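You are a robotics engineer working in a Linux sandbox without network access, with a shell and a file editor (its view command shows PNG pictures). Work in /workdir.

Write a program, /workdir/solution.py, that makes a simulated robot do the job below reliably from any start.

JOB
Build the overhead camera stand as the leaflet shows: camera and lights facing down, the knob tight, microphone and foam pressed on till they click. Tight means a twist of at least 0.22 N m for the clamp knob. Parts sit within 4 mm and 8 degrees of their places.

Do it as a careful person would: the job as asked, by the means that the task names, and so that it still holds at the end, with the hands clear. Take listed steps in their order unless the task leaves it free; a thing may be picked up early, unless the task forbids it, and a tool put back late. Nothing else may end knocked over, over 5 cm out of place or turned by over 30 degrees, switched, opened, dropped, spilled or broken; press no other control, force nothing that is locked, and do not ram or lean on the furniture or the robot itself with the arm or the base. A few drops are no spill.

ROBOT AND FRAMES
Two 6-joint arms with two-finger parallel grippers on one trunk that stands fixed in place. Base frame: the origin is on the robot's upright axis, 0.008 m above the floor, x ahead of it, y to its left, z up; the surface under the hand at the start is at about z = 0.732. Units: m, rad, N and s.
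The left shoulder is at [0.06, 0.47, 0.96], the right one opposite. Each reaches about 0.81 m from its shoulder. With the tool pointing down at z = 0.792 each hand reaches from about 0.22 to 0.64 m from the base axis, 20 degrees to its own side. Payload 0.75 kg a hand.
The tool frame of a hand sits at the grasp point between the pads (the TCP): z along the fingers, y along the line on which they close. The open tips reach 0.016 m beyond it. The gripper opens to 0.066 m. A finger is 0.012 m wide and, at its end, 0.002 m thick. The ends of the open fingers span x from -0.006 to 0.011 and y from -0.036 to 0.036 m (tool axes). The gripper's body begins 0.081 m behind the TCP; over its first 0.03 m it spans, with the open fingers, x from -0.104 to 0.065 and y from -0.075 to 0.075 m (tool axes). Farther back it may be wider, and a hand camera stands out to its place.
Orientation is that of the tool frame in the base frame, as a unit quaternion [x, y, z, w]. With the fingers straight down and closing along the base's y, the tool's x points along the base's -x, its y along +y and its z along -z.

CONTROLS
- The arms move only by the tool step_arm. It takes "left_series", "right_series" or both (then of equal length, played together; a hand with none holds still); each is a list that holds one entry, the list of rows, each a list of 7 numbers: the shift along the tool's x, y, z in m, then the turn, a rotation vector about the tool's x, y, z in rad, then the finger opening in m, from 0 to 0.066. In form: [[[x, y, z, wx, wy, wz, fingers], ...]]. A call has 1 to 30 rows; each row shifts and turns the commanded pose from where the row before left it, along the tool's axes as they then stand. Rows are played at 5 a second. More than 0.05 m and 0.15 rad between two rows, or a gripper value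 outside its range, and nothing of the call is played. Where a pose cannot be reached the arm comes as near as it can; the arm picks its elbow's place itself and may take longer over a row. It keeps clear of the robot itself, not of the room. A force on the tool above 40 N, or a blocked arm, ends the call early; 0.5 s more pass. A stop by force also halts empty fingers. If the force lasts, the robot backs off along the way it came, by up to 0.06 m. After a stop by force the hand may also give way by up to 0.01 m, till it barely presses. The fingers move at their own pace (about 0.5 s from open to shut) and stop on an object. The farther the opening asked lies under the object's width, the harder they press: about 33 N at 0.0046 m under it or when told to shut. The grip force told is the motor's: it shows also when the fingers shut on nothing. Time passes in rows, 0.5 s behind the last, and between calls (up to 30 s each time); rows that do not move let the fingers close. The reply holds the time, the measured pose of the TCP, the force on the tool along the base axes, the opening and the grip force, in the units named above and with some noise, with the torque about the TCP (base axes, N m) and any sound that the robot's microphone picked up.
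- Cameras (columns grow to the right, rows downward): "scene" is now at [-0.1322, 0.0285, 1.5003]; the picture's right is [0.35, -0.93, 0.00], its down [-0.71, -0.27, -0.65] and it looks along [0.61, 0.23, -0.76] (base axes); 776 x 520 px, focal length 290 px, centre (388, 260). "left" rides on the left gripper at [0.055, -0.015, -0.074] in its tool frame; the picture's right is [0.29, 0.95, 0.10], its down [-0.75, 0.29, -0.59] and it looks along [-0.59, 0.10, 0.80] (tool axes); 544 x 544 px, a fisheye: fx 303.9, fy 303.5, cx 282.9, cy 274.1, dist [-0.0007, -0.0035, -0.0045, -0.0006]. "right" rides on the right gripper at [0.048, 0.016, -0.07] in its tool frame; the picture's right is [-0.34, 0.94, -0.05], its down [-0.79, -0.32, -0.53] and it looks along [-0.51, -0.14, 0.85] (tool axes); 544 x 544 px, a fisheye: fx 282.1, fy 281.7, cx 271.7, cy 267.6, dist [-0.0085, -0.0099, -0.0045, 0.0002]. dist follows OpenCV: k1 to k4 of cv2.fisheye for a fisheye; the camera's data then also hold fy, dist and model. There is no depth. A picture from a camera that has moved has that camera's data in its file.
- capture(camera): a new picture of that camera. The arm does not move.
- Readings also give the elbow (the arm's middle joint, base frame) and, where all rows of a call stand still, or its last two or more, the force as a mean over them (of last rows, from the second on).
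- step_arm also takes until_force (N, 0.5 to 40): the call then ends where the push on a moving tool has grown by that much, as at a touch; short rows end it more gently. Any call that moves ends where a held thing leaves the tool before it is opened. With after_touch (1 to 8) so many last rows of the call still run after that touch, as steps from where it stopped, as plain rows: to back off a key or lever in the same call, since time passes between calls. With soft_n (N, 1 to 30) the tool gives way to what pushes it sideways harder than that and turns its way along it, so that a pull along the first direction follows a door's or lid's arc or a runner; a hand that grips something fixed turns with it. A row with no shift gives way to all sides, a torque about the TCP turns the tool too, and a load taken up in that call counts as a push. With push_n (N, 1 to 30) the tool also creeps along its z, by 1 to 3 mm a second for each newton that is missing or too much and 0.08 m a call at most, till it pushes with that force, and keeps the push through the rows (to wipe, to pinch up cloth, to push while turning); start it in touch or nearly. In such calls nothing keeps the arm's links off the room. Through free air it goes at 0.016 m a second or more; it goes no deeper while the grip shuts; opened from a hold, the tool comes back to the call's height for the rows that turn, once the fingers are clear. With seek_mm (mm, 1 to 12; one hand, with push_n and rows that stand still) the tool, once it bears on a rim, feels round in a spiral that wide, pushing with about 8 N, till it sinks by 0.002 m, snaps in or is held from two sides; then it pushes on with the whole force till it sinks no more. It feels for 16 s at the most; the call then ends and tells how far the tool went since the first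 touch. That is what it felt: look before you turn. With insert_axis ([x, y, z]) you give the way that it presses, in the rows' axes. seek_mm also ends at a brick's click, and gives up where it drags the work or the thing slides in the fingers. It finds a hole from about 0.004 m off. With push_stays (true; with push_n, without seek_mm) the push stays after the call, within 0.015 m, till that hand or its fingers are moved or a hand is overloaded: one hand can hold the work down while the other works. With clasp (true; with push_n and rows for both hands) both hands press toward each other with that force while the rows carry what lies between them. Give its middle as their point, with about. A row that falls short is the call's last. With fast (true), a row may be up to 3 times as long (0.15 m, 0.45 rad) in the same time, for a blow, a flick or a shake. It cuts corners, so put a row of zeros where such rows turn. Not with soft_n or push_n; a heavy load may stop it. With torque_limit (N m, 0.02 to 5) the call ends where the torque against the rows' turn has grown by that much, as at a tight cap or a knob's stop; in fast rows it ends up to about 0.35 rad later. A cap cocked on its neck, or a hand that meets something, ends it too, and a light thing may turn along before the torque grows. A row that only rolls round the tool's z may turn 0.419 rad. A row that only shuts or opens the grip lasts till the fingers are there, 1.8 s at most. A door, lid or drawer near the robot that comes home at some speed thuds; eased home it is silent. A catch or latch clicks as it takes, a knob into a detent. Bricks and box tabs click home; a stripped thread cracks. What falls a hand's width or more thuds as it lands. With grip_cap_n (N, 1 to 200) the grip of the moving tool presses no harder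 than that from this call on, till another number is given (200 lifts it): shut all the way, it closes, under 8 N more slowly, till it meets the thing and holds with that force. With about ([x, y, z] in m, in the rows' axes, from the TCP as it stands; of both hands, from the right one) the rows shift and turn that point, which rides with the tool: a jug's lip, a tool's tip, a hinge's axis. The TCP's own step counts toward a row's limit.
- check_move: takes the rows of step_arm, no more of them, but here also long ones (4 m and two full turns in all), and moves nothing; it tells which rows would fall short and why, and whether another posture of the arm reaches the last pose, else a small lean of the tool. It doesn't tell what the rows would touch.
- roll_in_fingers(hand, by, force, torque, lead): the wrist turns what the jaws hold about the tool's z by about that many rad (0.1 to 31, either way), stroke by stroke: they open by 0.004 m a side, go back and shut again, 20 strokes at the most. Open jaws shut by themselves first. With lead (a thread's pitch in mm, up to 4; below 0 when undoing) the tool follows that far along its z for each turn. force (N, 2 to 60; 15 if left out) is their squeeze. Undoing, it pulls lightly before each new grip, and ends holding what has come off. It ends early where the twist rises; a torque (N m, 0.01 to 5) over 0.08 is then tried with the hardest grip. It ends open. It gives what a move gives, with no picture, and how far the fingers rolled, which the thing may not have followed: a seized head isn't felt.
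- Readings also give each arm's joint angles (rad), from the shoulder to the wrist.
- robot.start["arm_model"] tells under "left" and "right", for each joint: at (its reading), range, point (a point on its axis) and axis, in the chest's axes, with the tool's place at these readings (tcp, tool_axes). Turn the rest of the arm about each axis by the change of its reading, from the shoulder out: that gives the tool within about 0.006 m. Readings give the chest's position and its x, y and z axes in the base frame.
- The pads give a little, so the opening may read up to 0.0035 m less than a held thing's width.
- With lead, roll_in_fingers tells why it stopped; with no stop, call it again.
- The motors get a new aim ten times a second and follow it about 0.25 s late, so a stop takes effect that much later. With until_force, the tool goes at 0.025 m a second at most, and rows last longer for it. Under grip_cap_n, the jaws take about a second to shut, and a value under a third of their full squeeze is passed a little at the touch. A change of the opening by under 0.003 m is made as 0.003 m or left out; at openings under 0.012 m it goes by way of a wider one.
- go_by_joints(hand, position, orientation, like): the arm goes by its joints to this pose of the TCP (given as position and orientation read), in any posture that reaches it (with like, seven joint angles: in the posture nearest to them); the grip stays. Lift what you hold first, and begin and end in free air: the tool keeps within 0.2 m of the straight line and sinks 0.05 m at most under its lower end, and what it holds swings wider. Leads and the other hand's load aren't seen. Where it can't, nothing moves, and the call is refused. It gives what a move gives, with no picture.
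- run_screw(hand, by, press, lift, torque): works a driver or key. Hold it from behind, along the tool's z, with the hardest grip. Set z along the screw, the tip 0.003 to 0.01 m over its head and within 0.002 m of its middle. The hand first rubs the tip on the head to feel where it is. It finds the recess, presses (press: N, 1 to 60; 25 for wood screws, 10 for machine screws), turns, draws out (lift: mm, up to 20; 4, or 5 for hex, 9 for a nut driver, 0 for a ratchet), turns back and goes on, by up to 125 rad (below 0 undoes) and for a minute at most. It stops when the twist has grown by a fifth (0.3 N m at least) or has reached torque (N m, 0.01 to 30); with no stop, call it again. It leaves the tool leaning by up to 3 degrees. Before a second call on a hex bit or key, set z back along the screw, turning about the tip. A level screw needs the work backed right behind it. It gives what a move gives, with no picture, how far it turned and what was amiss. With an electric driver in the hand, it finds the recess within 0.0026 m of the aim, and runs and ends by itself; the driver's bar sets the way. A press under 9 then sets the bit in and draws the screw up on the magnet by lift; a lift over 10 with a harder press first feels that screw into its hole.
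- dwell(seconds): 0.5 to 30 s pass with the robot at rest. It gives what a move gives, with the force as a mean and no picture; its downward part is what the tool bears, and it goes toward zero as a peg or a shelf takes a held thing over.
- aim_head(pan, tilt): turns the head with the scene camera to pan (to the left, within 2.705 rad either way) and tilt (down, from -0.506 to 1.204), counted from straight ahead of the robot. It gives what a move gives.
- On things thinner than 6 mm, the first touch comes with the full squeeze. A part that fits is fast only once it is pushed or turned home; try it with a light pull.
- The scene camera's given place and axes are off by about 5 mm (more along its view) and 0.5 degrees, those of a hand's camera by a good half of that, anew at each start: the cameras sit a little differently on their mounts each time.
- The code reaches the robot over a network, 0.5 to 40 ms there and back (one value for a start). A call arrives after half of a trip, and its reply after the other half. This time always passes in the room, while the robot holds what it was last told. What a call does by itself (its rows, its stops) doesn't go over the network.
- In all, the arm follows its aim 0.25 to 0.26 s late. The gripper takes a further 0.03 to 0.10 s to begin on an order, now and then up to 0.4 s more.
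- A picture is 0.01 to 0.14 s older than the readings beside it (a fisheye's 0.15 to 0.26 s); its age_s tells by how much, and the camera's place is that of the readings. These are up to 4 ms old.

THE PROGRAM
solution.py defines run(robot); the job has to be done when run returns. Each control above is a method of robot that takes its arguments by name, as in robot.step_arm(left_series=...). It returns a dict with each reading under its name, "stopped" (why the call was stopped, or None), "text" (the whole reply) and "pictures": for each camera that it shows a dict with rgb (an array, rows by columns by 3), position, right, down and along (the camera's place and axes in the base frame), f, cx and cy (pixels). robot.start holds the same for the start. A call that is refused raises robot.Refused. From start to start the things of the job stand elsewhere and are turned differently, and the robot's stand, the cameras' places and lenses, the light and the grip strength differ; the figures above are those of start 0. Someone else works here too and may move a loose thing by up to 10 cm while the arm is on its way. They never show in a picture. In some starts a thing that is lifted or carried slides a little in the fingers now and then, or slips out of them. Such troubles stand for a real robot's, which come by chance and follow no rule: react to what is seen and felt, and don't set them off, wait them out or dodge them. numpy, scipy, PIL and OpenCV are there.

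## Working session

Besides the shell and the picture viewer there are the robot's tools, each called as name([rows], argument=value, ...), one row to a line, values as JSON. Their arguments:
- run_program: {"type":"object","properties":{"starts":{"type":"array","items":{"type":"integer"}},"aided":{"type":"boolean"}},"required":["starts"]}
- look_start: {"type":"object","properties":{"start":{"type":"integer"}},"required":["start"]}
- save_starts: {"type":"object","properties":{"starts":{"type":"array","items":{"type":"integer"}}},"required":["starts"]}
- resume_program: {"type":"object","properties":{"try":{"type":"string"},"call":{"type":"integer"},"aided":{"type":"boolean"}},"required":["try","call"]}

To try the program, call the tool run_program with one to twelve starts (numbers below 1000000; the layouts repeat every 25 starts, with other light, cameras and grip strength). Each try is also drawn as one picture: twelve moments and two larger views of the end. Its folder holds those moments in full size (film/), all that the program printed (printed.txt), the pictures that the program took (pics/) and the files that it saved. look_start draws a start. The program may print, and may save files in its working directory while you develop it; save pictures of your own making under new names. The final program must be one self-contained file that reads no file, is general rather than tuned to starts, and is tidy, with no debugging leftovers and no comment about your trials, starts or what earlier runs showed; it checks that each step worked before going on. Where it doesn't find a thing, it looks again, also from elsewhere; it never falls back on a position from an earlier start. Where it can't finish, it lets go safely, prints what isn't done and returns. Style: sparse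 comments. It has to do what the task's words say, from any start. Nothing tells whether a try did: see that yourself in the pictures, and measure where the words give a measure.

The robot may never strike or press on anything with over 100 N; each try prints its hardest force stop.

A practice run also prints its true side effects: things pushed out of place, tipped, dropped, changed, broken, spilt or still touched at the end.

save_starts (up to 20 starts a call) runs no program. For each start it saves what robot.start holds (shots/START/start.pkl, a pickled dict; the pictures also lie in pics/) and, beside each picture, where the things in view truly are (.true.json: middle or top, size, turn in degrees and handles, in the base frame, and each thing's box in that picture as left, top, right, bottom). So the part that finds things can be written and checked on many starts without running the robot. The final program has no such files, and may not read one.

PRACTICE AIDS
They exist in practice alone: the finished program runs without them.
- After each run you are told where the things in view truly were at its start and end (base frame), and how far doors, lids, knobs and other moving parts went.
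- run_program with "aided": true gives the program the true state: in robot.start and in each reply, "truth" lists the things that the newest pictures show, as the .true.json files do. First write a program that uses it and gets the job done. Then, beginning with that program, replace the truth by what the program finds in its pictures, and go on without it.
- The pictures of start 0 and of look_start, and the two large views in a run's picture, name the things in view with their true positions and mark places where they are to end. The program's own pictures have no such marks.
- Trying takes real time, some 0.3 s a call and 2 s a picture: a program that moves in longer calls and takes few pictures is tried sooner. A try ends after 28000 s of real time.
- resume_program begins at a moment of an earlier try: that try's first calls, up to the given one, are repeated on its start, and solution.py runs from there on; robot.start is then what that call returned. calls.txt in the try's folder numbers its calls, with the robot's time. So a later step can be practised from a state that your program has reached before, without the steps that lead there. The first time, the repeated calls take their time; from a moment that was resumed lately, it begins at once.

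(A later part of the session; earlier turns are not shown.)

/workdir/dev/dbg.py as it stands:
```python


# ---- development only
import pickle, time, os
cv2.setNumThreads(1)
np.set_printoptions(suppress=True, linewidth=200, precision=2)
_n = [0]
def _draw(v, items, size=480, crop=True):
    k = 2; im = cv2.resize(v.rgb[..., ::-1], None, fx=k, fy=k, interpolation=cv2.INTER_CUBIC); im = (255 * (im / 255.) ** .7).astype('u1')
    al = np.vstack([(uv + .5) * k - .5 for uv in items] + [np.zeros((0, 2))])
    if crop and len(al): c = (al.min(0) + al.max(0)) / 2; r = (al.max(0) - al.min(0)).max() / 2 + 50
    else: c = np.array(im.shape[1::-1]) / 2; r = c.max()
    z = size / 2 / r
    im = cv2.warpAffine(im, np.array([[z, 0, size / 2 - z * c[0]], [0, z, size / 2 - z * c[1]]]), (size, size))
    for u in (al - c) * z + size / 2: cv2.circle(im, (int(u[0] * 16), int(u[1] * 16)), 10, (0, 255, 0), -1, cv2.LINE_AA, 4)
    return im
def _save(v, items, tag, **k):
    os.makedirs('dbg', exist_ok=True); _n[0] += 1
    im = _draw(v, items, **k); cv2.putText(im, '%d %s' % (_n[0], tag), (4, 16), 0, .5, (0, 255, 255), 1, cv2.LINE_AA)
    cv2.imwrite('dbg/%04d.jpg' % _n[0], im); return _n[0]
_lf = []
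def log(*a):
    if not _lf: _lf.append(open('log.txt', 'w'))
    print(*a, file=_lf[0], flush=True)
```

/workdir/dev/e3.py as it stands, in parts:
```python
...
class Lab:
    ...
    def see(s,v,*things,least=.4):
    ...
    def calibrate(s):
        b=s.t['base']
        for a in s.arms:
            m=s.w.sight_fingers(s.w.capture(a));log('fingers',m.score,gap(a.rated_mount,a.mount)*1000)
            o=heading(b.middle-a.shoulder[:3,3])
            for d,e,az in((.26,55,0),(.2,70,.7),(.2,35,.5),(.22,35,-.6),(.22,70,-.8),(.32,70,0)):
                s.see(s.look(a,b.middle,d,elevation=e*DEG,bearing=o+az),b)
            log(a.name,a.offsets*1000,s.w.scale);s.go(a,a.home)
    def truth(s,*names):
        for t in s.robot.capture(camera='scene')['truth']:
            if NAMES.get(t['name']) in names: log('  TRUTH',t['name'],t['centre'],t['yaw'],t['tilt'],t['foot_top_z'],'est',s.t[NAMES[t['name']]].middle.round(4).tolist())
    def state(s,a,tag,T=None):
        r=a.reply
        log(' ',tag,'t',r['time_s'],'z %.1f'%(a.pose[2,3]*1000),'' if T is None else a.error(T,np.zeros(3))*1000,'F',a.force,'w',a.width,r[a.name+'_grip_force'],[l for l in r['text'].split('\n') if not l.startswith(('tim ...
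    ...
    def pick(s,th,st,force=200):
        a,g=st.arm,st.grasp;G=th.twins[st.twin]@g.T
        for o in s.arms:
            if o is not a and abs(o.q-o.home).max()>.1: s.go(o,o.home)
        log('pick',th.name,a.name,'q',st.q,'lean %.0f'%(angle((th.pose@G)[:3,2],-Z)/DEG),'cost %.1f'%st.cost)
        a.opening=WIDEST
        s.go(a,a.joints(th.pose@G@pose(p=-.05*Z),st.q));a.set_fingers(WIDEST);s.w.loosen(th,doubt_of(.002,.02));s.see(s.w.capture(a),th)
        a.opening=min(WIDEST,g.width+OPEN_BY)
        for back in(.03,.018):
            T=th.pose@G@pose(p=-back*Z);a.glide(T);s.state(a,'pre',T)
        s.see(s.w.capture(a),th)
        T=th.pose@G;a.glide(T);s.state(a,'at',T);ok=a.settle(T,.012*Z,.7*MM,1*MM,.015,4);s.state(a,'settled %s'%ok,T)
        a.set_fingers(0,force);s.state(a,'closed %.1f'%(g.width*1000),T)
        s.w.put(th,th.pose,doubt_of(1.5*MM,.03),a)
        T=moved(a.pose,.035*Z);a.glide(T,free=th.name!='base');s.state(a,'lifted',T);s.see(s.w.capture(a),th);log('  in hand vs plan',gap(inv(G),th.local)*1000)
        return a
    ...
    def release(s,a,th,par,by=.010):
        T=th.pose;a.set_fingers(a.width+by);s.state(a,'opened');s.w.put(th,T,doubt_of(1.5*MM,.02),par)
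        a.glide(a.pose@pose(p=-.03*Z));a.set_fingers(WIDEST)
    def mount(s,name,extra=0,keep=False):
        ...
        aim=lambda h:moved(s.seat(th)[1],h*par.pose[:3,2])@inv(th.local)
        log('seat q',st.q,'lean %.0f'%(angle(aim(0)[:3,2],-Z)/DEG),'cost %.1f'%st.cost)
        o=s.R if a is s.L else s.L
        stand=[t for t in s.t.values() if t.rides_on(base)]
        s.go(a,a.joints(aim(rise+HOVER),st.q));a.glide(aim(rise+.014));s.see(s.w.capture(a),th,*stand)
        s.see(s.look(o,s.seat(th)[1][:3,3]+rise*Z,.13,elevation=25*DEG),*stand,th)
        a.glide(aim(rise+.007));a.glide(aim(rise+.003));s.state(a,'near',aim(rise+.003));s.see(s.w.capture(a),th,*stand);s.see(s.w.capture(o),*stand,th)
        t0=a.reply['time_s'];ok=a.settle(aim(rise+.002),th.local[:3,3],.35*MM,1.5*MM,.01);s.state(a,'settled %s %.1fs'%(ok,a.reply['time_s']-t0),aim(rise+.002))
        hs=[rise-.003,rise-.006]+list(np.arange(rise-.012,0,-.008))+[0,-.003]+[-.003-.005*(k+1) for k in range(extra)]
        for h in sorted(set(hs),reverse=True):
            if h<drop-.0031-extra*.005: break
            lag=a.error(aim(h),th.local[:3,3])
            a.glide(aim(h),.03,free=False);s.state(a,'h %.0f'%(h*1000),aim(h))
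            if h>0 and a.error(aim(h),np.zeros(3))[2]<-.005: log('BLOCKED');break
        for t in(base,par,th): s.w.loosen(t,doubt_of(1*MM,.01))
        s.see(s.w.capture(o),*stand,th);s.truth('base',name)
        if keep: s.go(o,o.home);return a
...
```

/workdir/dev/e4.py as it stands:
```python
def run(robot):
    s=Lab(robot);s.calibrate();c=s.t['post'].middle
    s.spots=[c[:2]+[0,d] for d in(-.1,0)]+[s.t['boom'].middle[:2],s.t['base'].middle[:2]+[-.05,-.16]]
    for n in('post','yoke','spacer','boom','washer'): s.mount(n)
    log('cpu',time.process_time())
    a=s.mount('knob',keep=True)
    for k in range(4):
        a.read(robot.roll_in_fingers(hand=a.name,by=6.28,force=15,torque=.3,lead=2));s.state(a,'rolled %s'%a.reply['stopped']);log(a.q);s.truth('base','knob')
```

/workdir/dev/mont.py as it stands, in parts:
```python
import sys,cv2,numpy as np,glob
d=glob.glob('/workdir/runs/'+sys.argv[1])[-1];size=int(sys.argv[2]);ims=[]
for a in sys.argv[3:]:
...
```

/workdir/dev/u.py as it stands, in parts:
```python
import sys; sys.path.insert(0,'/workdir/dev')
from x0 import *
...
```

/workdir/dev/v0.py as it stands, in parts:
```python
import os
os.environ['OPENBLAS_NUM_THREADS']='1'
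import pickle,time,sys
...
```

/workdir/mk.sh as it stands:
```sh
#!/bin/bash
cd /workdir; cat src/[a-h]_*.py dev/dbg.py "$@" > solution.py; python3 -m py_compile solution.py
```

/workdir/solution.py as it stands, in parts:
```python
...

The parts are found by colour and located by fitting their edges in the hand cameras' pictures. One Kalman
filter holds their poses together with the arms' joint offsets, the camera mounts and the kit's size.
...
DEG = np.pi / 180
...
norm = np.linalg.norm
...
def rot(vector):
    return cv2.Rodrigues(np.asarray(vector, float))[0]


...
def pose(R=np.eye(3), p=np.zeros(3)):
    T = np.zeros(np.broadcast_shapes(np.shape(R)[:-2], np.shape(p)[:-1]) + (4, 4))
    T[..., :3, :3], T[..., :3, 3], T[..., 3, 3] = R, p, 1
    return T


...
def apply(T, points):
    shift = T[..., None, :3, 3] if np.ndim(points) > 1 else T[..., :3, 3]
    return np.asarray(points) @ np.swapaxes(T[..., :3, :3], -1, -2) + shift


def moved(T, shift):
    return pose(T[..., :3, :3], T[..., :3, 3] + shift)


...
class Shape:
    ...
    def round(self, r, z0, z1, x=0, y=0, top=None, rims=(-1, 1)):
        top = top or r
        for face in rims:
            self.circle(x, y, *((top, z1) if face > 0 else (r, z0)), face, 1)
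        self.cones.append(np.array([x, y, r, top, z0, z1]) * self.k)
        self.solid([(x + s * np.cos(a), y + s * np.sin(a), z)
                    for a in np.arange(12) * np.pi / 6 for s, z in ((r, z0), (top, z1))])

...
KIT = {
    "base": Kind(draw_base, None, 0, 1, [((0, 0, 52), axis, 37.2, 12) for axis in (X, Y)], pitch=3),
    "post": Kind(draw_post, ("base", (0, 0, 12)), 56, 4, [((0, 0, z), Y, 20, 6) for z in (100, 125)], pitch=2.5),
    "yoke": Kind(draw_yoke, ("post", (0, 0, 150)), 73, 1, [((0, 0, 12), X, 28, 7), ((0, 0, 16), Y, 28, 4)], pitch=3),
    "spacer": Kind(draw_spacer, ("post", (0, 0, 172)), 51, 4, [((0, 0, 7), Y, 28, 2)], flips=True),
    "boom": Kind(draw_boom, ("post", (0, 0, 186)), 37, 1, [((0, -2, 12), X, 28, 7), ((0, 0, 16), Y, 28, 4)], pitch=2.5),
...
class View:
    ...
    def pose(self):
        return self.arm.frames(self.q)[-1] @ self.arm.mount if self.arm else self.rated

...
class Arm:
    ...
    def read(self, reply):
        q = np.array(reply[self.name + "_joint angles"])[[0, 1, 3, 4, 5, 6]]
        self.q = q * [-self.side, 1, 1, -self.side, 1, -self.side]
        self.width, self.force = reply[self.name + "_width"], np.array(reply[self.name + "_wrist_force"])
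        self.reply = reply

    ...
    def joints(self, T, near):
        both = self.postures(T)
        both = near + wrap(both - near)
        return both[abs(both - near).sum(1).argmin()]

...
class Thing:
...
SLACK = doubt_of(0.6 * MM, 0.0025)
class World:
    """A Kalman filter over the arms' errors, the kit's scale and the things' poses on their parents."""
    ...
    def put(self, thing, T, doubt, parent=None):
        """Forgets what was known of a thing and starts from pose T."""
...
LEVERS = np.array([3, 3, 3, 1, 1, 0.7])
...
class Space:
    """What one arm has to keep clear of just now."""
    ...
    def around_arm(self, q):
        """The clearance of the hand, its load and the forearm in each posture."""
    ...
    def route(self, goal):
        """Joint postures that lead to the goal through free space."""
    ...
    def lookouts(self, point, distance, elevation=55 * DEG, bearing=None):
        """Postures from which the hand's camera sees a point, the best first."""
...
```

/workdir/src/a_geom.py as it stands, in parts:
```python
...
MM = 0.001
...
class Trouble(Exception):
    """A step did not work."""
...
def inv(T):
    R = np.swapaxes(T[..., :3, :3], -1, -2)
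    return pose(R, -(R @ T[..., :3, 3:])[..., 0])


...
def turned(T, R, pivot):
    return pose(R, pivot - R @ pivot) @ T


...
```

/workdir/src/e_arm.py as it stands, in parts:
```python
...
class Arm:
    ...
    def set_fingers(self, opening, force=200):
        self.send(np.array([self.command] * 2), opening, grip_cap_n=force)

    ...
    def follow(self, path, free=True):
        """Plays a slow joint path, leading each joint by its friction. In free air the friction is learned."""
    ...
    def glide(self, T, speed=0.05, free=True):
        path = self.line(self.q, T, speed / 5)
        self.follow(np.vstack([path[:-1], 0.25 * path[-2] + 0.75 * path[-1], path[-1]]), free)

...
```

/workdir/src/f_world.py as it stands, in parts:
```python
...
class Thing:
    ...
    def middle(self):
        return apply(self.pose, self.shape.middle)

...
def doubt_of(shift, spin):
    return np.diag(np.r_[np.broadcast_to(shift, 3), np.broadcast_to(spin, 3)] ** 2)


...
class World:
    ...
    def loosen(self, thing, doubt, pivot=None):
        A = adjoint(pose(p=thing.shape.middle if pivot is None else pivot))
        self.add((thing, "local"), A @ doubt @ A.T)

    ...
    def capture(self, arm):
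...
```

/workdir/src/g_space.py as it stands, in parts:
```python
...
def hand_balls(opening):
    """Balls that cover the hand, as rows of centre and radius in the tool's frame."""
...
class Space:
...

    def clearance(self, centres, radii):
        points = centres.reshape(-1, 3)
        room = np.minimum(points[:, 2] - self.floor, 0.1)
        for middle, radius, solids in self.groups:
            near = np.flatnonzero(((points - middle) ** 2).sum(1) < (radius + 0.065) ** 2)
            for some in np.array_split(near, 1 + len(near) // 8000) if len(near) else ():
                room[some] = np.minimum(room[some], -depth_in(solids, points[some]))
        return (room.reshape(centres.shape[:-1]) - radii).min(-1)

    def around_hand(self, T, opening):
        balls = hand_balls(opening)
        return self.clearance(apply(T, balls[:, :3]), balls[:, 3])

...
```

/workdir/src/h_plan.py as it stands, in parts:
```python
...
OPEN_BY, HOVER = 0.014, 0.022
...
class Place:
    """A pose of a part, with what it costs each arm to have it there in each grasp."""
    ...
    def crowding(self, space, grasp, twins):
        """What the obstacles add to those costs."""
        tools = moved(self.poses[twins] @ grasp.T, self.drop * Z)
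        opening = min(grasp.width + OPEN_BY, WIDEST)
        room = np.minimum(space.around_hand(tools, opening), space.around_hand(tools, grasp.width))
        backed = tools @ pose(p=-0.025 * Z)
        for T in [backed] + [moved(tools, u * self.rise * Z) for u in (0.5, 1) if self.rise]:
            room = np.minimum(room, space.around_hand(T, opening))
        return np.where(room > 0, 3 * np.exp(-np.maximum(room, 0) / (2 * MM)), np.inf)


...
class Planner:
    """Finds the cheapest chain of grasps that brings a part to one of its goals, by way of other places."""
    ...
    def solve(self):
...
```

run_program(starts=[12,0], aided=true)

```text
start 12: the program crashed; ended at 111 s after 91 calls; force stops 0; side effects: none; picture: runs/010_start12/film.png
truly, at the start (base frame, m): stand base middle [0.38, 0.112, 0.778], turned -94.0 degrees; post middle [0.526, 0.078, 0.755], turned -54.0 degrees; lamp yoke middle [0.499, 0.38, 0.763], turned 77.0 degrees; spacer block middle [0.406, 0.254, 0.752], turned 73.0 degrees; boom middle [0.332, -0.238, 0.767], turned -8.0 degrees; washer middle [0.389, 0.326, 0.754], turned -106.0 degrees; counterweight middle [0.324, 0.327, 0.754], turned -37.0 degrees; camera middle [0.559, -0.12, 0.76], turned 71.0 degrees; puck light middle [0.253, 0.44, 0.755], turned -141.0 degrees; puck light middle [0.351, 0.457, 0.759], turned 137.0 degrees; spare battery middle [0.425, -0.073, 0.754], turned 103.0 degrees; clamp knob middle [0.366, 0.392, 0.755], turned 63.0 degrees; microphone middle [0.501, -0.125, 0.754], turned -123.0 degrees; foam windshield middle [0.457, -0.348, 0.75], turned -148.0 degrees; painting t-shirt middle [0.554, -0.705, 0.764], its own corners (two of the hem, then the upper outer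 ends) [[0.572, -0.712, 0.739], [0.535, -0.655, 0.739], [0.512, -0.619, 0.743], [0.623, -0.775, 0.739]], the middle of its top edge [0.549, -0.59, 0.739], 24% lying open
truly, at the end (base frame, m): stand base middle [0.38, 0.112, 0.778], turned -94.0 degrees; post middle [0.44, 0.107, 0.865], turned -94.0 degrees; lamp yoke middle [0.499, 0.38, 0.763], turned 77.0 degrees; spacer block middle [0.406, 0.254, 0.752], turned 73.0 degrees; boom middle [0.332, -0.238, 0.767], turned -8.0 degrees; washer middle [0.39, 0.326, 0.754], turned -106.0 degrees; counterweight middle [0.324, 0.327, 0.754], turned -37.0 degrees; camera middle [0.559, -0.12, 0.76], turned 71.0 degrees; puck light middle [0.253, 0.44, 0.755], turned -141.0 degrees; puck light middle [0.351, 0.457, 0.759], turned 137.0 degrees; spare battery middle [0.425, -0.073, 0.754], turned 103.0 degrees; clamp knob middle [0.366, 0.392, 0.755], turned 63.0 degrees; microphone middle [0.501, -0.125, 0.754], turned -123.0 degrees; foam windshield middle [0.457, -0.348, 0.75], turned -148.0 degrees; camera stand board middle [0.423, 0.101, 0.746], turned -89.0 degrees; camera stand leaflet middle [0.747, -0.056, 0.862], turned -102.0 degrees
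Traceback (most recent call last):
  File "solution.py", line 1318, in run
    for n in('post','yoke','spacer','boom','washer'): s.mount(n)
                                                      ~~~~~~~^^^
  File "solution.py", line 1286, in mount
    th=s.t[name];log('=====',name);s.orient(th);rise=th.kind.rise*s.w.scale*MM;par,T=s.seat(th);base=s.t['base']
                                   ~~~~~~~~^^^^
  File "solution.py", line 1257, in orient
    v=s.look(a,th.middle,.2,elevation=70*DEG)
  File "solution.py", line 1240, in look
    s.go(a,next(Space(s.w,a).lookouts(p,d,**k)));a.set_fingers(a.opening);return s.w.capture(a)
    ~~~~^^^^^^^^^^^^^^^^^^^^^^^^^^^^^^^^^^^^^^^^
  File "solution.py", line 1238, in go
    def go(s,a,q,**k): a.travel(Space(s.w,a).route(q),**k)
                                ~~~~~~~~~~~~~~~~~~^^^
  File "solution.py", line 1036, in route
    raise Trouble(f"no free way for the {self.arm.name} arm")
<run_path>.Trouble: no free way for the left arm

start 0: the program crashed; ended at 119 s after 92 calls; force stops 0; side effects: none; picture: runs/010_start0/film.png
truly, at the start (base frame, m): stand base middle [0.346, 0.091, 0.772], turned -92.0 degrees; post middle [0.531, 0.058, 0.75], turned -45.0 degrees; lamp yoke middle [0.506, 0.28, 0.756], turned -124.0 degrees; spacer block middle [0.634, 0.101, 0.739], turned -54.0 degrees; boom middle [0.399, -0.083, 0.762], turned -93.0 degrees; washer middle [0.42, 0.317, 0.748], turned -105.0 degrees; counterweight middle [0.424, 0.431, 0.749], turned -122.0 degrees; camera middle [0.561, -0.136, 0.754], turned -13.0 degrees; puck light middle [0.334, 0.382, 0.753], turned -172.0 degrees; puck light middle [0.319, 0.441, 0.753], turned 180.0 degrees; spare battery middle [0.446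, -0.198, 0.749], turned -25.0 degrees; clamp knob middle [0.28, 0.228, 0.742], turned 5.0 degrees; microphone middle [0.306, -0.243, 0.749], turned 2.0 degrees; foam windshield middle [0.567, -0.221, 0.752], turned 4.0 degrees; painting t-shirt middle [0.501, -0.675, 0.758], its own corners (two of the hem, then the upper outer ends) [[0.518, -0.684, 0.733], [0.486, -0.624, 0.733], [0.466, -0.587, 0.737], [0.564, -0.751, 0.733]], the middle of its top edge [0.505, -0.56, 0.733], 24% lying open
truly, at the end (base frame, m): stand base middle [0.346, 0.091, 0.772], turned -92.0 degrees; post middle [0.406, 0.089, 0.86], turned -92.0 degrees; lamp yoke middle [0.506, 0.28, 0.756], turned -124.0 degrees; spacer block middle [0.634, 0.101, 0.739], turned -54.0 degrees; boom middle [0.399, -0.083, 0.762], turned -93.0 degrees; washer middle [0.42, 0.317, 0.748], turned -105.0 degrees; counterweight middle [0.424, 0.431, 0.749], turned -122.0 degrees; camera middle [0.561, -0.136, 0.754], turned -13.0 degrees; puck light middle [0.334, 0.381, 0.753], turned -172.0 degrees; puck light middle [0.319, 0.441, 0.753], turned 180.0 degrees; spare battery middle [0.446, -0.198, 0.749], turned -25.0 degrees; clamp knob middle [0.28, 0.228, 0.742], turned 5.0 degrees; microphone middle [0.306, -0.242, 0.748], turned 89.0 degrees; foam windshield middle [0.567, -0.221, 0.752], turned 4.0 degrees; camera stand board middle [0.445, 0.084, 0.74], turned -92.0 degrees; camera stand leaflet middle [0.776, 0.007, 0.866], turned -93.0 degrees
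Traceback (most recent call last):
  File "solution.py", line 1318, in run
    for n in('post','yoke','spacer','boom','washer'): s.mount(n)
                                                      ~~~~~~~^^^
  File "solution.py", line 1286, in mount
    th=s.t[name];log('=====',name);s.orient(th);rise=th.kind.rise*s.w.scale*MM;par,T=s.seat(th);base=s.t['base']
                                   ~~~~~~~~^^^^
  File "solution.py", line 1257, in orient
    v=s.look(a,th.middle,.2,elevation=70*DEG)
  File "solution.py", line 1240, in look
    s.go(a,next(Space(s.w,a).lookouts(p,d,**k)));a.set_fingers(a.opening);return s.w.capture(a)
    ~~~~^^^^^^^^^^^^^^^^^^^^^^^^^^^^^^^^^^^^^^^^
  File "solution.py", line 1238, in go
    def go(s,a,q,**k): a.travel(Space(s.w,a).route(q),**k)
                                ~~~~~~~~~~~~~~~~~~^^^
  File "solution.py", line 1036, in route
    raise Trouble(f"no free way for the {self.arm.name} arm")
<run_path>.Trouble: no free way for the left arm
```

```bash
cd /workdir && df -h . | tail -1; du -sh runs/010_start0; rm -f tmp/fit0.pkl; cat >> dev/dbg.py <<'E'
class Recorder:
    def __init__(s, robot):
        s._r = robot; s.start = robot.start; s.Refused = robot.Refused; s._f = open('rec.pkl', 'wb'); s._put('start', {}, robot.start)
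    def _put(s, name, k, r):
        if isinstance(r, dict): r = dict(r, pictures={c: {a: b for a, b in p.items() if a != 'rgb'} for c, p in r.get('pictures', {}).items()})
        pickle.dump((name, k, r), s._f); s._f.flush()
    def __getattr__(s, name):
        def call(**k):
            try: r = getattr(s._r, name)(**k)
            except s.Refused as e: s._put(name, k, str(e)); log('REFUSED', name, e); raise
            s._put(name, k, r); return r
        return call
E
cat > dev/replay.py <<'E'
import os
os.environ['OPENBLAS_NUM_THREADS']='1'
import sys,pickle,glob,cv2,numpy as np,traceback
def load(d):
    out=[];f=open(d+'/rec.pkl','rb')
    while 1:
        try: out.append(pickle.load(f))
        except Exception: return out
class End(BaseException): pass
class Replay:
    class Refused(Exception): pass
    def __init__(s,d,stop=1e9):
        s.d=d;s.rec=load(d);s.i=0;s.stop=stop;s.pics={c:sorted(glob.glob(d+'/pics/*_%s.png'%c),key=lambda f:int(os.path.basename(f).split('_')[0])) for c in('left','right','scene')};s.start=s._next('start')
    def _next(s,name):
        if s.i>=min(len(s.rec),s.stop) or s.rec[s.i][0]!=name: raise End('call %d %s'%(s.i,name))
        _,k,r=s.rec[s.i];s.i+=1
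        if isinstance(r,str): raise s.Refused(r)
        return dict(r,pictures={c:dict(p,rgb=cv2.imread(s.pics[c].pop(0))[...,::-1].copy()) for c,p in r['pictures'].items()})
    def __getattr__(s,name): return lambda **k:s._next(name)
def replay(name,code=None,stop=1e9):
    d=sorted(glob.glob('/workdir/runs/'+name))[-1];os.makedirs('/workdir/runs/replay',exist_ok=True);os.chdir('/workdir/runs/replay')
    f=code or d+'/solution.py';G={};exec(compile(open(f).read(),f,'exec'),G);F={}
    try: G['run'](Replay(d,stop))
    except BaseException as e:
        print(repr(e))
        for fr,_ in traceback.walk_tb(e.__traceback__): F[fr.f_code.co_name]=fr.f_locals
    return G,F
E
sed -i 's/s=Lab(robot);s.calibrate()/robot=Recorder(robot);s=Lab(robot);s.calibrate()/' dev/e4.py; grep -n "def route" -A12 src/g_space.py; tail -5 runs/010_start12/calls.txt | cut -c1-300
```

```text
/dev/vda        252G  2.3G   79G   3% /
20M	runs/010_start0
70:    def route(self, goal):
71-        """Joint postures that lead to the goal through free space."""
72-        arm, start = self.arm, self.arm.q
73-        ends = self.around_arm(np.array([start, goal])) - 1.5 * MM
74-
75-        def is_free(a, b):
76-            q = np.linspace(a, b, 2 + int(norm((b - a) * LEVERS) / 0.08))
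77-            away = norm((q[:, None] - [start, goal]) * LEVERS, axis=2)
78-            return (self.around_arm(q) > np.minimum((ends + 0.025 * away).min(1), 0.028)).all()
79-
80-        stops = [start, goal]
81-        for q in (start, goal):
82-            T = arm.frames(q)[-1]
87 106.5 s step_arm
88 106.6 s capture
89 106.8 s capture
90 107.0 s capture
91 110.7 s step_arm
```

```bash
cd /workdir && cat > /tmp/t.py <<'E'
import os;os.environ['OPENBLAS_NUM_THREADS']='1'
exec(open('/workdir/solution.py').read())
class R: start=pickle.load(open('/workdir/shots/12/start.pkl','rb'))
L,Rr=Arm(R,'left',1),Arm(R,'right',-1);Rr.q=Rr.home
t={n:Thing(n,KIT[n]) for n in('base','post')};w=World(R,[L,Rr],list(t.values()));w.table_height=.738
L.q=np.array([-0.43,0.6,1.7,-1.29,0.96,-1.13]);p=apply(L.pose,[.0035,0,.01]);print(p)
T=pose(rot(Z*-94*DEG),[p[0],p[1],.746]);w.put(t['base'],T,SLACK);w.put(t['post'],moved(T,.012*Z),SLACK)
L.q=L.joints(L.pose@pose(p=-.03*Z),L.q);S=Space(w,L)
for b in np.arange(0,.1,.01):
    q=L.joints(L.pose@pose(p=-b*Z),L.q);print(round(b,2),S.around_arm(q[None])*1000,norm((q-L.q)*LEVERS))
t0=time.time();g=next(S.lookouts(np.array([.5,.38,.763]),.2,70*DEG));print(g,S.around_arm(g[None]),time.time()-t0);print(S.route(g),time.time()-t0)
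E
python3 /tmp/t.py
```

```text
[0.45 0.11 0.86]
0.0 [22.32] 0.0
0.01 [22.13] 0.08324510480995866
0.02 [23.14] 0.16513236726349095
0.03 [31.44] 0.24570494793334938
0.04 [39.78] 0.32500498098190095
0.05 [48.12] 0.4030742975659541
0.06 [56.46] 0.4799551254975547
0.07 [60.] 0.5556907639589715
0.08 [60.] 0.6303262314100823
0.09 [60.] 0.7039088844999752
[ 0.08  0.2   2.14 -0.86  0.71 -0.74] [0.06] 0.007155895233154297Traceback (most recent call last):
  File "/tmp/t.py", line 11, in <module>
    t0=time.time();g=next(S.lookouts(np.array([.5,.38,.763]),.2,70*DEG));print(g,S.around_arm(g[None]),time.time()-t0);print(S.route(g),time.time()-t0)
                                                                                                                             ~~~~~~~^^^
  File "<string>", line 1036, in route
Trouble: no free way for the left arm
```

```bash
cd /workdir && sed -i '$ d' /tmp/t.py && cat >> /tmp/t.py <<'E'
g=next(S.lookouts(np.array([.5,.38,.763]),.2,70*DEG))
print(S.around_arm(np.linspace(L.q,g,20))*1000)
q=L.joints(L.pose@pose(p=-.09*Z),L.q);print(S.around_arm(np.linspace(L.q,q,10))*1000);print(S.around_arm(np.linspace(q,g,20))*1000)
E
python3 /tmp/t.py; sed -n 80,104p src/g_space.py
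```

```text
[0.45 0.11 0.86]
0.0 [22.32] 0.0
0.01 [22.13] 0.08324510480995866
0.02 [23.14] 0.16513236726349095
0.03 [31.44] 0.24570494793334938
0.04 [39.78] 0.32500498098190095
0.05 [48.12] 0.4030742975659541
0.06 [56.46] 0.4799551254975547
0.07 [60.] 0.5556907639589715
0.08 [60.] 0.6303262314100823
0.09 [60.] 0.7039088844999752
[22.32 20.12 33.83 47.71 56.84 60.   60.   60.   60.   60.   60.   60.   60.   60.   60.   60.   60.   60.   60.   60.  ]
[22.32 21.17 22.83 31.11 39.45 47.82 56.21 60.   60.   60.  ]
[60. 60. 60. 60. 60. 60. 60. 60. 60. 60. 60. 60. 60. 60. 60. 60. 60. 60. 60. 60.]
        stops = [start, goal]
        for q in (start, goal):
            T = arm.frames(q)[-1]
            backed = [arm.joints(moved(T, up * Z - back * T[:3, 2]), q)
                      for back, up in ((0.04, 0), (0.09, 0), (0.15, 0), (0, 0.04), (0, 0.1), (0.05, 0.05))]
            stops += backed + [p + lift for p in (q, backed[1]) for lift in LIFTS]
        for u in (0.25, 0.5, 0.75):
            between = start + u * (goal - start)
            stops += [between + lift for lift in LIFTS] + [np.r_[arm.home[:3], between[3:]]]
        stops = np.vstack([stops[:2], np.clip(stops[2:], LOWEST + 0.05, HIGHEST - 0.05)])
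        lengths = norm((stops[:, None] - stops) * LEVERS, axis=2)
        queue, reached = [(0, 0, [0])], set()
        while queue:
            _, gone, way = heapq.heappop(queue)
            if way[-1] in reached or len(way) > 1 and not is_free(*stops[way[-2:]]):
                continue
            if way[-1] == 1:
                return stops[way[1:]]
            reached.add(way[-1])
            for i, length in enumerate(gone + 0.3 + lengths[way[-1]]):
                heapq.heappush(queue, (length + lengths[i, 1], length, way + [i]))
        raise Trouble(f"no free way for the {self.arm.name} arm")

    def lookouts(self, point, distance, elevation=55 * DEG, bearing=None):
        """Postures from which the hand's camera sees a point, the best first."""
```

```bash
cd /workdir && python3 - <<'E'
p='/workdir/src/g_space.py';s=open(p).read()
s=s.replace("def route(self, goal):","def route(self, goal, margin=0.028):")
s=s.replace("        ends = self.around_arm(np.array([start, goal])) - 1.5 * MM\n","        ends = self.around_arm(np.array([start, goal]))\n        ends = np.minimum(0.65 * ends, ends - 1.5 * MM)\n")
s=s.replace("np.minimum((ends + 0.025 * away).min(1), 0.028)","np.minimum((ends + 1.5 * margin * np.maximum(away - 0.25, 0)).min(1), margin)")
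s=s.replace("        raise Trouble(f\"no free way","        if margin > 0.005:\n            return self.route(goal, margin / 2.5)\n        raise Trouble(f\"no free way")
open(p,'w').write(s)
E
./mk.sh dev/e3.py dev/e4.py
```

```text
(no output)
```

run_program(starts=[12], aided=true)

```text
start 12: the program crashed; ended at 192 s after 157 calls; force stops 0; side effects: stand spacer is still touched; picture: runs/011_start12/film.png
truly, at the start (base frame, m): stand base middle [0.38, 0.112, 0.778], turned -94.0 degrees; post middle [0.526, 0.078, 0.755], turned -54.0 degrees; lamp yoke middle [0.499, 0.38, 0.763], turned 77.0 degrees; spacer block middle [0.406, 0.254, 0.752], turned 73.0 degrees; boom middle [0.332, -0.238, 0.767], turned -8.0 degrees; washer middle [0.389, 0.326, 0.754], turned -106.0 degrees; counterweight middle [0.324, 0.327, 0.754], turned -37.0 degrees; camera middle [0.559, -0.12, 0.76], turned 71.0 degrees; puck light middle [0.253, 0.44, 0.755], turned -141.0 degrees; puck light middle [0.351, 0.457, 0.759], turned 137.0 degrees; spare battery middle [0.425, -0.073, 0.754], turned 103.0 degrees; clamp knob middle [0.366, 0.392, 0.755], turned 63.0 degrees; microphone middle [0.501, -0.125, 0.754], turned -123.0 degrees; foam windshield middle [0.457, -0.348, 0.75], turned -148.0 degrees; painting t-shirt middle [0.554, -0.705, 0.764], its own corners (two of the hem, then the upper outer ends) [[0.572, -0.712, 0.739], [0.535, -0.655, 0.739], [0.512, -0.619, 0.743], [0.623, -0.775, 0.739]], the middle of its top edge [0.549, -0.59, 0.739], 24% lying open
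truly, at the end (base frame, m): stand base middle [0.38, 0.112, 0.778], turned -94.0 degrees; post middle [0.439, 0.107, 0.865], turned -94.0 degrees; lamp yoke middle [0.399, 0.11, 0.912], turned -94.0 degrees; spacer block middle [0.407, 0.255, 0.789], turned 73.0 degrees; boom middle [0.332, -0.238, 0.767], turned -8.0 degrees; washer middle [0.39, 0.326, 0.754], turned -106.0 degrees; counterweight middle [0.324, 0.327, 0.754], turned -37.0 degrees; camera middle [0.559, -0.12, 0.76], turned 71.0 degrees; puck light middle [0.253, 0.439, 0.755], turned -141.0 degrees; puck light middle [0.351, 0.457, 0.759], turned 137.0 degrees; spare battery middle [0.425, -0.073, 0.754], turned 103.0 degrees; clamp knob middle [0.366, 0.392, 0.755], turned 63.0 degrees; microphone middle [0.501, -0.125, 0.754], turned -123.0 degrees; foam windshield middle [0.457, -0.348, 0.75], turned -148.0 degrees; camera stand board middle [0.423, 0.101, 0.746], turned -89.0 degrees
Traceback (most recent call last):
  File "solution.py", line 1333, in run
    for n in('post','yoke','spacer','boom','washer'): s.mount(n)
                                                      ~~~~~~~^^^
  File "solution.py", line 1315, in mount
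    s.go(a,a.joints(aim(rise+HOVER),st.q));a.glide(aim(rise+.014));s.see(s.w.capture(a),th,*stand)
    ~~~~^^^^^^^^^^^^^^^^^^^^^^^^^^^^^^^^^^
  File "solution.py", line 1253, in go
    def go(s,a,q,**k): a.travel(Space(s.w,a).route(q),**k)
                                ~~~~~~~~~~~~~~~~~~^^^
  File "solution.py", line 1038, in route
    return self.route(goal, margin / 2.5)
           ~~~~~~~~~~^^^^^^^^^^^^^^^^^^^^
  File "solution.py", line 1038, in route
    return self.route(goal, margin / 2.5)
           ~~~~~~~~~~^^^^^^^^^^^^^^^^^^^^
  File "solution.py", line 1039, in route
    raise Trouble(f"no free way for the {self.arm.name} arm")
<run_path>.Trouble: no free way for the left arm
```

```bash
cd /workdir && sed -n '/===== yoke/,$p' runs/011_start12/log.txt | grep -v "see .* base sc 0.[678]" | cut -c1-170
```

```text
===== yoke
  see 31 left yoke sc 0.60 n 461 sur 5 [-0.91 -9.72  0.45  4.08  2.55 -6.22]
plan [('left', array([0.47, 0.39, 0.75]), np.float64(0.1)), ('left', array([0.44, 0.11, 0.9 ]), np.float64(0.5))]
pick yoke left q [-0.18  0.62  1.68 -0.05  1.03 -0.01] lean 8 cost 0.1
  see 32 left yoke sc 0.62 n 268 sur 0 [ 0.11 -0.45  0.15 -7.18  1.22 -0.11]
  pre t 122.0 z 803.9 [ 0.38  1.16 -1.36  3.48  0.81 -3.57] F [0.8 0.  1.7] w 0.0415 0.0 
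  pre t 123.3 z 791.1 [ 0.   -0.07 -0.42  4.43  2.67 -1.71] F [0.9 0.3 1.8] w 0.0415 0.0 
  see 33 left yoke sc 0.73 n 153 sur 2 [ 0.04 -0.02 -0.87 -1.84 -1.73  0.28]
  at t 124.8 z 770.8 [ 0.38 -0.37  1.45 -1.95 -1.83  5.45] F [0.  0.6 1.6] w 0.0415 0.0 
  settled True t 127.5 z 772.5 [-0.29  0.11 -0.24 -0.06  1.88  1.15] F [ 2.7  0.3 -1.7] w 0.0415 0.0 
  closed 27.0 t 128.7 z 773.4 [-0.27  0.1  -1.14 -0.06  1.88  1.14] F [ 1.3  0.3 -0.4] w 0.0262 33.1 
  lifted t 130.4 z 808.9 [-0.32  0.02 -0.47  0.02  1.02 -0.22] F [ 0.1 -0.1 -3.1] w 0.0262 32.9 
  see 34 left yoke sc 0.74 n 131 sur 1 [ 0.01 -0.03  1.03 -2.92  0.77 -1.88]
  in hand vs plan [ 0.03  0.28 -0.19 -0.93  1.19 -0.66]
seat q [-0.77  0.56  1.21  0.03  1.31  2.38] lean 7 cost 0.4
  see 35 left yoke sc 0.61 n 130 sur 0 [-0.03 -0.07  0.03  4.33  1.81 -0.1 ]
  see 36 left base sc 0.56 n 359 sur 1 [ 0.63  1.19  0.48  1.77 -1.54  0.95]
  see 37 left post sc 0.72 n 59 sur 1 [ 0.54 -0.11  0.21  1.04 -3.94  1.45]
  see 39 right post sc 0.57 n 177 sur 3 [0.09 0.29 0.4  4.38 5.29 2.29]
  see 40 right yoke sc 0.65 n 109 sur 4 [ 0.04  0.8   0.23  1.79 -0.82  1.16]
  near t 144.9 z 996.3 [-0.14  0.41  0.15 -3.68 -2.65  0.7 ] F [ 5.  -5.1  0. ] w 0.0262 33.0 
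  see 41 left yoke sc 0.63 n 132 sur 1 [-0.   -0.09 -0.08 -1.23  0.25 -0.41]
  see 42 left base sc 0.56 n 348 sur 1 [-0.03 -0.24 -0.05 -2.35  0.97  0.03]
  see 43 left post sc 0.71 n 57 sur 0 [-0.18  0.03  0.02  0.19  0.97 -0.65]
  see 45 right post sc 0.55 n 172 sur 1 [0.21 0.03 0.09 0.57 0.02 0.66]
  see 46 right yoke sc 0.53 n 137 sur 5 [ 0.26  0.3   0.35  0.6  -2.36  0.49]
  settled True 2.3s t 147.2 z 995.0 [-0.25  0.17  0.42 -1.39 -4.17  0.32] F [ 1.7 -1.7 -1.5] w 0.0262 32.8 
  h 67 t 148.3 z 989.9 [-0.48 -0.7   0.57 -1.9   0.72  0.15] F [ 4.8 -4.2  0.5] w 0.0262 33.2 
  h 64 t 149.5 z 983.4 [ 0.56 -0.29  3.99  0.54 -4.34 -1.38] F [ 3.9 -2.7  0.1] w 0.0262 32.9 
  h 58 t 150.6 z 978.7 [ 0.52 -0.52  2.77 -0.18 -3.68 -0.15] F [ 2.2 -3.6  0.9] w 0.0262 32.9 
  h 50 t 151.7 z 971.8 [-0.04 -0.48  1.58 -2.29 -3.05  1.4 ] F [ 0.9 -1.   0.4] w 0.0262 32.8 
  h 42 t 153.1 z 966.1 [ 0.66 -0.6  -0.68 -1.57 -5.27  2.67] F [ 3.3 -2.7 -0.2] w 0.0262 33.0 
  h 34 t 154.4 z 955.7 [ 0.16 -0.56  1.75 -4.33 -5.45  4.99] F [ 0.5 -0.4  0.8] w 0.0262 32.7 
  h 26 t 155.7 z 947.4 [-0.06 -1.33  1.98 -4.38 -0.85  3.93] F [ 3.1 -1.9  0.6] w 0.0262 32.8 
  h 18 t 157.0 z 940.2 [ 1.71 -0.38  1.25  2.14 -0.44  7.82] F [ 1.  -1.5  0.4] w 0.0262 33.0 
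  h 10 t 158.4 z 931.1 [ 0.9  -0.95  2.29  1.15 -2.94 -0.5 ] F [ 0.6 -0.5 -0.4] w 0.0262 32.9 
  h 2 t 159.5 z 924.5 [ 0.8  -0.76  0.92  2.03 -2.49  1.04] F [0.4 0.  0.3] w 0.0262 32.7 
  h 0 t 160.6 z 923.8 [-1.13  0.15 -0.81  4.55  5.08  0.48] F [-1.3  2.  -0.1] w 0.0262 33.0 
  h -3 t 161.8 z 923.3 [-0.89 -0.06 -3.33  6.75  7.09  1.04] F [ 2.9 -3.1 10.2] w 0.0262 33.1 
  see 48 right post sc 0.57 n 51 sur 0 [ 0.11 -0.1   0.01 -0.73  1.69 -2.89]
  see 49 right yoke sc 0.74 n 205 sur 2 [ 0.79 -0.5  -0.01 -6.24 -4.99  4.19]
  TRUTH stand base [0.38, 0.112, 0.778] -94.0 0 [0.746, 0.811] est [0.3848, 0.1115, 0.7799]
  TRUTH lamp yoke [0.4, 0.11, 0.913] -94.0 1 [0.9, 0.925] est [0.4048, 0.1088, 0.9139]
  opened t 163.1 z 918.7  F [1.2 0.  1.4] w 0.0362 0.0 
  see 51 right post sc 0.35 n 105 sur 4 [-0.22 -0.2  -0.5  -0.47  7.17 -2.1 ]
  see 52 right yoke sc 0.76 n 223 sur 2 [ 0.17 -1.19  0.42 23.72  6.53 -2.23]
  see 54 left post sc 0.57 n 72 sur 2 [-0.46  0.03  0.97  3.05  1.11  2.82]
  see 55 left yoke sc 0.65 n 217 sur 5 [-0.76 -0.03 -0.71  3.23  8.07 -4.49]
RESULT yoke [ 0.5  -0.78 -0.23 27.18 -0.02  1.12]
  TRUTH stand base [0.38, 0.112, 0.778] -94.0 0 [0.746, 0.811] est [0.3848, 0.1113, 0.7805]
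  TRUTH lamp yoke [0.399, 0.11, 0.912] -94.0 2 [0.899, 0.924] est [0.4034, 0.1096, 0.9129]
===== spacer
  see 56 left spacer sc 0.84 n 136 sur 3 [  0.79  -6.21   1.04 -10.49  16.92  -6.54]
plan [('left', array([0.41, 0.25, 0.75]), np.float64(0.1)), ('left', array([0.44, 0.11, 0.92]), np.float64(0.3))]
pick spacer left q [-0.44  0.53  1.88 -0.27  0.75 -1.6 ] lean 8 cost 0.1
  see 57 left spacer sc 0.72 n 100 sur 1 [-0.08 -0.12  1.88 11.52 -5.39 -7.99]
  pre t 184.4 z 798.2 [-0.93 -0.6  -0.53  4.84  8.22 -2.88] F [-2.9  2.   1.9] w 0.041 0.2 
  pre t 185.8 z 786.7 [-0.83 -0.25 -0.9   1.09 -3.88  1.02] F [-3.6  1.7  1. ] w 0.041 0.1 
  see 58 left spacer sc 0.81 n 136 sur 4 [ 0.51 -0.48 -1.61 -4.29 -8.22 -3.85]
  at t 187.4 z 764.3 [  2.76  -0.54   2.35  -8.09 -11.27   9.43] F [-0.3  0.9  1.6] w 0.041 0.1 
  settled True t 189.3 z 766.4 [ 0.36 -0.2   0.18 -7.18 -0.93  2.53] F [-2.4  1.9  0. ] w 0.041 0.1 
  closed 27.1 t 190.4 z 766.4 [ 0.55 -0.27  0.18 -7.51 -1.87  2.66] F [-1.9  1.1  2.6] w 0.0259 33.1 
  lifted t 192.1 z 802.6 [-0.87 -0.32 -1.18 -1.73  3.62 -5.9 ] F [-0.8  0.5 -2.1] w 0.0259 32.9 
  see 59 left spacer sc 0.79 n 113 sur 0 [ 0.16  0.72 -0.44  0.66  0.14 -7.  ]
  in hand vs plan [-0.06  0.   -0.2  -3.44  6.67 -4.18]
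seat q [-0.77  0.55  1.17  0.03  1.37  2.39] lean 7 cost 0.3
```

```bash
cd /workdir/dev && cat > /tmp/t.py <<'E'
import sys;sys.path.insert(0,'/workdir/dev')
from replay import *
import time;t=time.time()
G,F=replay('011_start12');print(time.time()-t)
L=F['route'];S=L['self'];print(L['ends'],L['start'],L['goal'],L['reached'],len(L['stops']))
print(S.around_arm(L['stops'])*1000)
E
python3 /tmp/t.py
```

```text
Trouble('no free way for the left arm')
10.249908208847046
[-0.    0.01] [-0.45  0.45  1.86 -0.22  0.86 -1.66] [-0.77  0.54  0.94  0.03  1.61  2.4 ] {0} 52
[-1.48 20.61 -2.41 29.87 45.73 -2.09 26.14 25.74  7.89 23.76 18.46 40.74 60.   39.79 59.69 60.   60.   60.   60.   60.   60.   60.   41.   43.19 60.   60.   60.   60.   60.   60.   60.   60.   60.
 60.   -3.03 23.82 11.74 59.82 60.   60.   22.28 51.9  15.32 60.   60.   60.   23.4  60.   50.74 60.   60.   60.  ]
```

```bash
cd /workdir && python3 - <<'E'
p='/workdir/src/g_space.py';s=open(p).read()
s=s.replace("def clearance(self, centres, radii):","def clearance(self, centres, radii, worth=1):").replace("return (room.reshape(centres.shape[:-1]) - radii).min(-1)","return ((room.reshape(centres.shape[:-1]) - radii) * worth).min(-1)")
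s=s.replace("""        balls = hand_balls(opening)
        return self.clearance(apply(T, balls[:, :3]), balls[:, 3])""","""        \"\"\"The hand's clearance, that of its bulky parts counting for less.\"\"\"
        balls = hand_balls(opening)
        return self.clearance(apply(T, balls[:, :3]), balls[:, 3], np.where(balls[:, 3] > 0.01, 0.3, 1))""")
s=s.replace("ends - 1.5 * MM)","ends - 4e-5 / margin)")
open(p,'w').write(s)
p='/workdir/src/h_plan.py';s=open(p).read()
s=s.replace("""        backed = tools @ pose(p=-0.025 * Z)
        for T in [backed] + [moved(tools, u * self.rise * Z) for u in (0.5, 1) if self.rise]:
""","""        backed = [tools @ pose(p=-back * Z) for back in (0.015, 0.045)]
        for T in backed + [moved(tools, u * (self.rise + HOVER) * Z) for u in (0.5, 1)]:
""")
open(p,'w').write(s)
p='/workdir/dev/e3.py';s=open(p).read()
s=s.replace("moved(a.pose,.035*Z)","moved(a.pose,.025*Z)")
s=s.replace("T=th.pose;a.set_fingers(a.width+by)","a.follow(np.array([a.q,a.q]));T=th.pose;a.set_fingers(a.width+by)")
s=s.replace("list(np.arange(rise-.012,0,-.008))","list(np.arange(rise-.012,0,-.012))")
s=s.replace("[-.003-.005*(k+1) for k in range(extra)]","[-.003-.003*(k+1) for k in range(extra)]")
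open(p,'w').write(s)
E
cat > dev/e4.py <<'E'
def lift_base(s):
    b=s.t['base'];T=b.pose
    goal=turned(T,rot(Z*.9),b.middle)
    plan=Planner(s.w,b,[Place(b,goal)]).solve();a=s.pick(b,plan[0]);s.truth('base')
    a.glide(moved(a.pose,.05*Z));s.state(a,'up');s.w.loosen(b,doubt_of(.002,.05));s.see(s.w.capture(a),b);s.truth('base')
    a.read(s.robot.dwell(seconds=5));s.state(a,'dwell');s.w.loosen(b,doubt_of(.002,.05));s.see(s.w.capture(a),b);s.truth('base')
    a.glide(moved(goal,.07*Z)@inv(b.local));s.w.loosen(b,doubt_of(.002,.05));s.see(s.w.capture(a),b);s.truth('base')
    a.glide(moved(T,.07*Z)@inv(b.local));a.glide(T@inv(b.local));s.state(a,'down');s.release(a,b,None);s.see(s.w.capture(a),b);s.truth('base')
def run(robot):
    robot=Recorder(robot);s=Lab(robot);s.calibrate();c=s.t['post'].middle
    if s.t['base'].middle[0]>.41: return lift_base(s)
    s.spots=[c[:2]+[0,d] for d in(-.1,0)]+[s.t['boom'].middle[:2],s.t['base'].middle[:2]+[-.05,-.16]]
    for n in('post','yoke','spacer','boom','washer'): s.mount(n)
    log('cpu',time.process_time())
    a=s.mount('knob',keep=True)
    for k in range(4):
        a.read(robot.roll_in_fingers(hand=a.name,by=6.28,force=15,torque=.3,lead=2));s.state(a,'rolled %s'%a.reply['stopped']);log(a.q);s.truth('base','knob')
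E
./mk.sh dev/e3.py dev/e4.py
```

```text
(no output)
```

run_program(starts=[12,4], aided=true)

```text
start 12: the program crashed; ended at 162 s after 130 calls; force stops 0; side effects: none; picture: runs/012_start12/film.png
truly, at the start (base frame, m): stand base middle [0.38, 0.112, 0.778], turned -94.0 degrees; post middle [0.526, 0.078, 0.755], turned -54.0 degrees; lamp yoke middle [0.499, 0.38, 0.763], turned 77.0 degrees; spacer block middle [0.406, 0.254, 0.752], turned 73.0 degrees; boom middle [0.332, -0.238, 0.767], turned -8.0 degrees; washer middle [0.389, 0.326, 0.754], turned -106.0 degrees; counterweight middle [0.324, 0.327, 0.754], turned -37.0 degrees; camera middle [0.559, -0.12, 0.76], turned 71.0 degrees; puck light middle [0.253, 0.44, 0.755], turned -141.0 degrees; puck light middle [0.351, 0.457, 0.759], turned 137.0 degrees; spare battery middle [0.425, -0.073, 0.754], turned 103.0 degrees; clamp knob middle [0.366, 0.392, 0.755], turned 63.0 degrees; microphone middle [0.501, -0.125, 0.754], turned -123.0 degrees; foam windshield middle [0.457, -0.348, 0.75], turned -148.0 degrees; painting t-shirt middle [0.554, -0.705, 0.764], its own corners (two of the hem, then the upper outer ends) [[0.572, -0.712, 0.739], [0.535, -0.655, 0.739], [0.512, -0.619, 0.743], [0.623, -0.775, 0.739]], the middle of its top edge [0.549, -0.59, 0.739], 24% lying open
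truly, at the end (base frame, m): stand base middle [0.38, 0.112, 0.778], turned -94.0 degrees; post middle [0.439, 0.108, 0.865], turned -94.0 degrees; lamp yoke middle [0.401, 0.113, 0.951], turned -99.0 degrees; spacer block middle [0.406, 0.254, 0.752], turned 73.0 degrees; boom middle [0.332, -0.238, 0.767], turned -8.0 degrees; washer middle [0.389, 0.326, 0.754], turned -106.0 degrees; counterweight middle [0.324, 0.327, 0.754], turned -37.0 degrees; camera middle [0.559, -0.12, 0.76], turned 71.0 degrees; puck light middle [0.253, 0.44, 0.755], turned -141.0 degrees; puck light middle [0.351, 0.457, 0.759], turned 137.0 degrees; spare battery middle [0.425, -0.073, 0.754], turned 103.0 degrees; clamp knob middle [0.366, 0.392, 0.755], turned 63.0 degrees; microphone middle [0.501, -0.125, 0.754], turned -123.0 degrees; foam windshield middle [0.457, -0.348, 0.75], turned -148.0 degrees; camera stand board middle [0.423, 0.101, 0.746], turned -89.0 degrees
Traceback (most recent call last):
  File "solution.py", line 1343, in run
    for n in('post','yoke','spacer','boom','washer'): s.mount(n)
                                                      ~~~~~~~^^^
  File "solution.py", line 1308, in mount
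    plan=Planner(s.w,th,[Place(th,T,rise,drop)],stops).solve();log('plan',[(p.arm.name,p.T[:3,3],round(p.cost,1)) for p in plan]);a=s.pick(th,plan[0])
  File "solution.py", line 1179, in solve
    raise Trouble(f"no grasp brings the {self.places[0].thing.name} to its place")
<run_path>.Trouble: no grasp brings the spacer to its place

start 4: the program crashed; ended at 86 s after 69 calls; force stops 0; side effects: stand base is still touched; picture: runs/012_start4/film.png
truly, at the start (base frame, m): stand base middle [0.429, 0.036, 0.78], turned -91.0 degrees; post middle [0.574, 0.014, 0.757], turned -47.0 degrees; lamp yoke middle [0.635, 0.35, 0.762], turned 15.0 degrees; spacer block middle [0.545, 0.238, 0.754], turned -108.0 degrees; boom middle [0.471, -0.128, 0.767], turned -83.0 degrees; washer middle [0.451, 0.268, 0.755], turned 97.0 degrees; counterweight middle [0.453, 0.446, 0.752], turned -79.0 degrees; camera middle [0.382, -0.323, 0.761], turned -19.0 degrees; puck light middle [0.318, 0.287, 0.757], turned 48.0 degrees; puck light middle [0.382, 0.249, 0.761], turned -155.0 degrees; spare battery middle [0.486, -0.309, 0.756], turned -5.0 degrees; clamp knob middle [0.516, 0.178, 0.757], turned 24.0 degrees; microphone middle [0.489, -0.187, 0.756], turned 133.0 degrees; foam windshield middle [0.621, -0.186, 0.759], turned -92.0 degrees; camera stand board middle [0.483, 0.035, 0.748], turned -91.0 degrees
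truly, at the end (base frame, m): stand base middle [0.41, 0.043, 0.784], turned -46.0 degrees; post middle [0.573, 0.014, 0.757], turned -60.0 degrees; lamp yoke middle [0.635, 0.35, 0.762], turned 15.0 degrees; spacer block middle [0.545, 0.238, 0.754], turned -108.0 degrees; boom middle [0.471, -0.128, 0.767], turned -83.0 degrees; washer middle [0.451, 0.268, 0.755], turned 97.0 degrees; counterweight middle [0.453, 0.446, 0.752], turned -79.0 degrees; camera middle [0.382, -0.323, 0.761], turned -19.0 degrees; puck light middle [0.317, 0.287, 0.757], turned 48.0 degrees; puck light middle [0.382, 0.249, 0.761], turned -155.0 degrees; spare battery middle [0.486, -0.309, 0.756], turned -5.0 degrees; clamp knob middle [0.516, 0.178, 0.757], turned 24.0 degrees; microphone middle [0.489, -0.187, 0.756], turned 133.0 degrees; foam windshield middle [0.621, -0.186, 0.759], turned -92.0 degrees; camera stand board middle [0.483, 0.035, 0.748], turned -91.0 degrees; camera stand leaflet middle [0.81, 0.027, 0.876], turned -92.0 degrees
Traceback (most recent call last):
  File "solution.py", line 1341, in run
    if s.t['base'].middle[0]>.41: return lift_base(s)
                                         ~~~~~~~~~^^^
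  File "solution.py", line 1337, in lift_base
    a.glide(moved(goal,.07*Z)@inv(b.local));s.w.loosen(b,doubt_of(.002,.05));s.see(s.w.capture(a),b);s.truth('base')
    ~~~~~~~^^^^^^^^^^^^^^^^^^^^^^^^^^^^^^^^
  File "solution.py", line 733, in glide
    self.follow(np.vstack([path[:-1], 0.25 * path[-2] + 0.75 * path[-1], path[-1]]), free)
    ~~~~~~~~~~~^^^^^^^^^^^^^^^^^^^^^^^^^^^^^^^^^^^^^^^^^^^^^^^^^^^^^^^^^^^^^^^^^^^^^^^^^^^
  File "solution.py", line 722, in follow
    self.send(path - self.play[:, 0] + ways * self.play[:, 1])
    ~~~~~~~~~^^^^^^^^^^^^^^^^^^^^^^^^^^^^^^^^^^^^^^^^^^^^^^^^^
  File "solution.py", line 681, in send
    raise Trouble(f"the {self.name} arm stopped: {reason}")
<run_path>.Trouble: the left arm stopped: stopped in row 13 (left hand): the arm was blocked; the commanded pose is now the measured one
```

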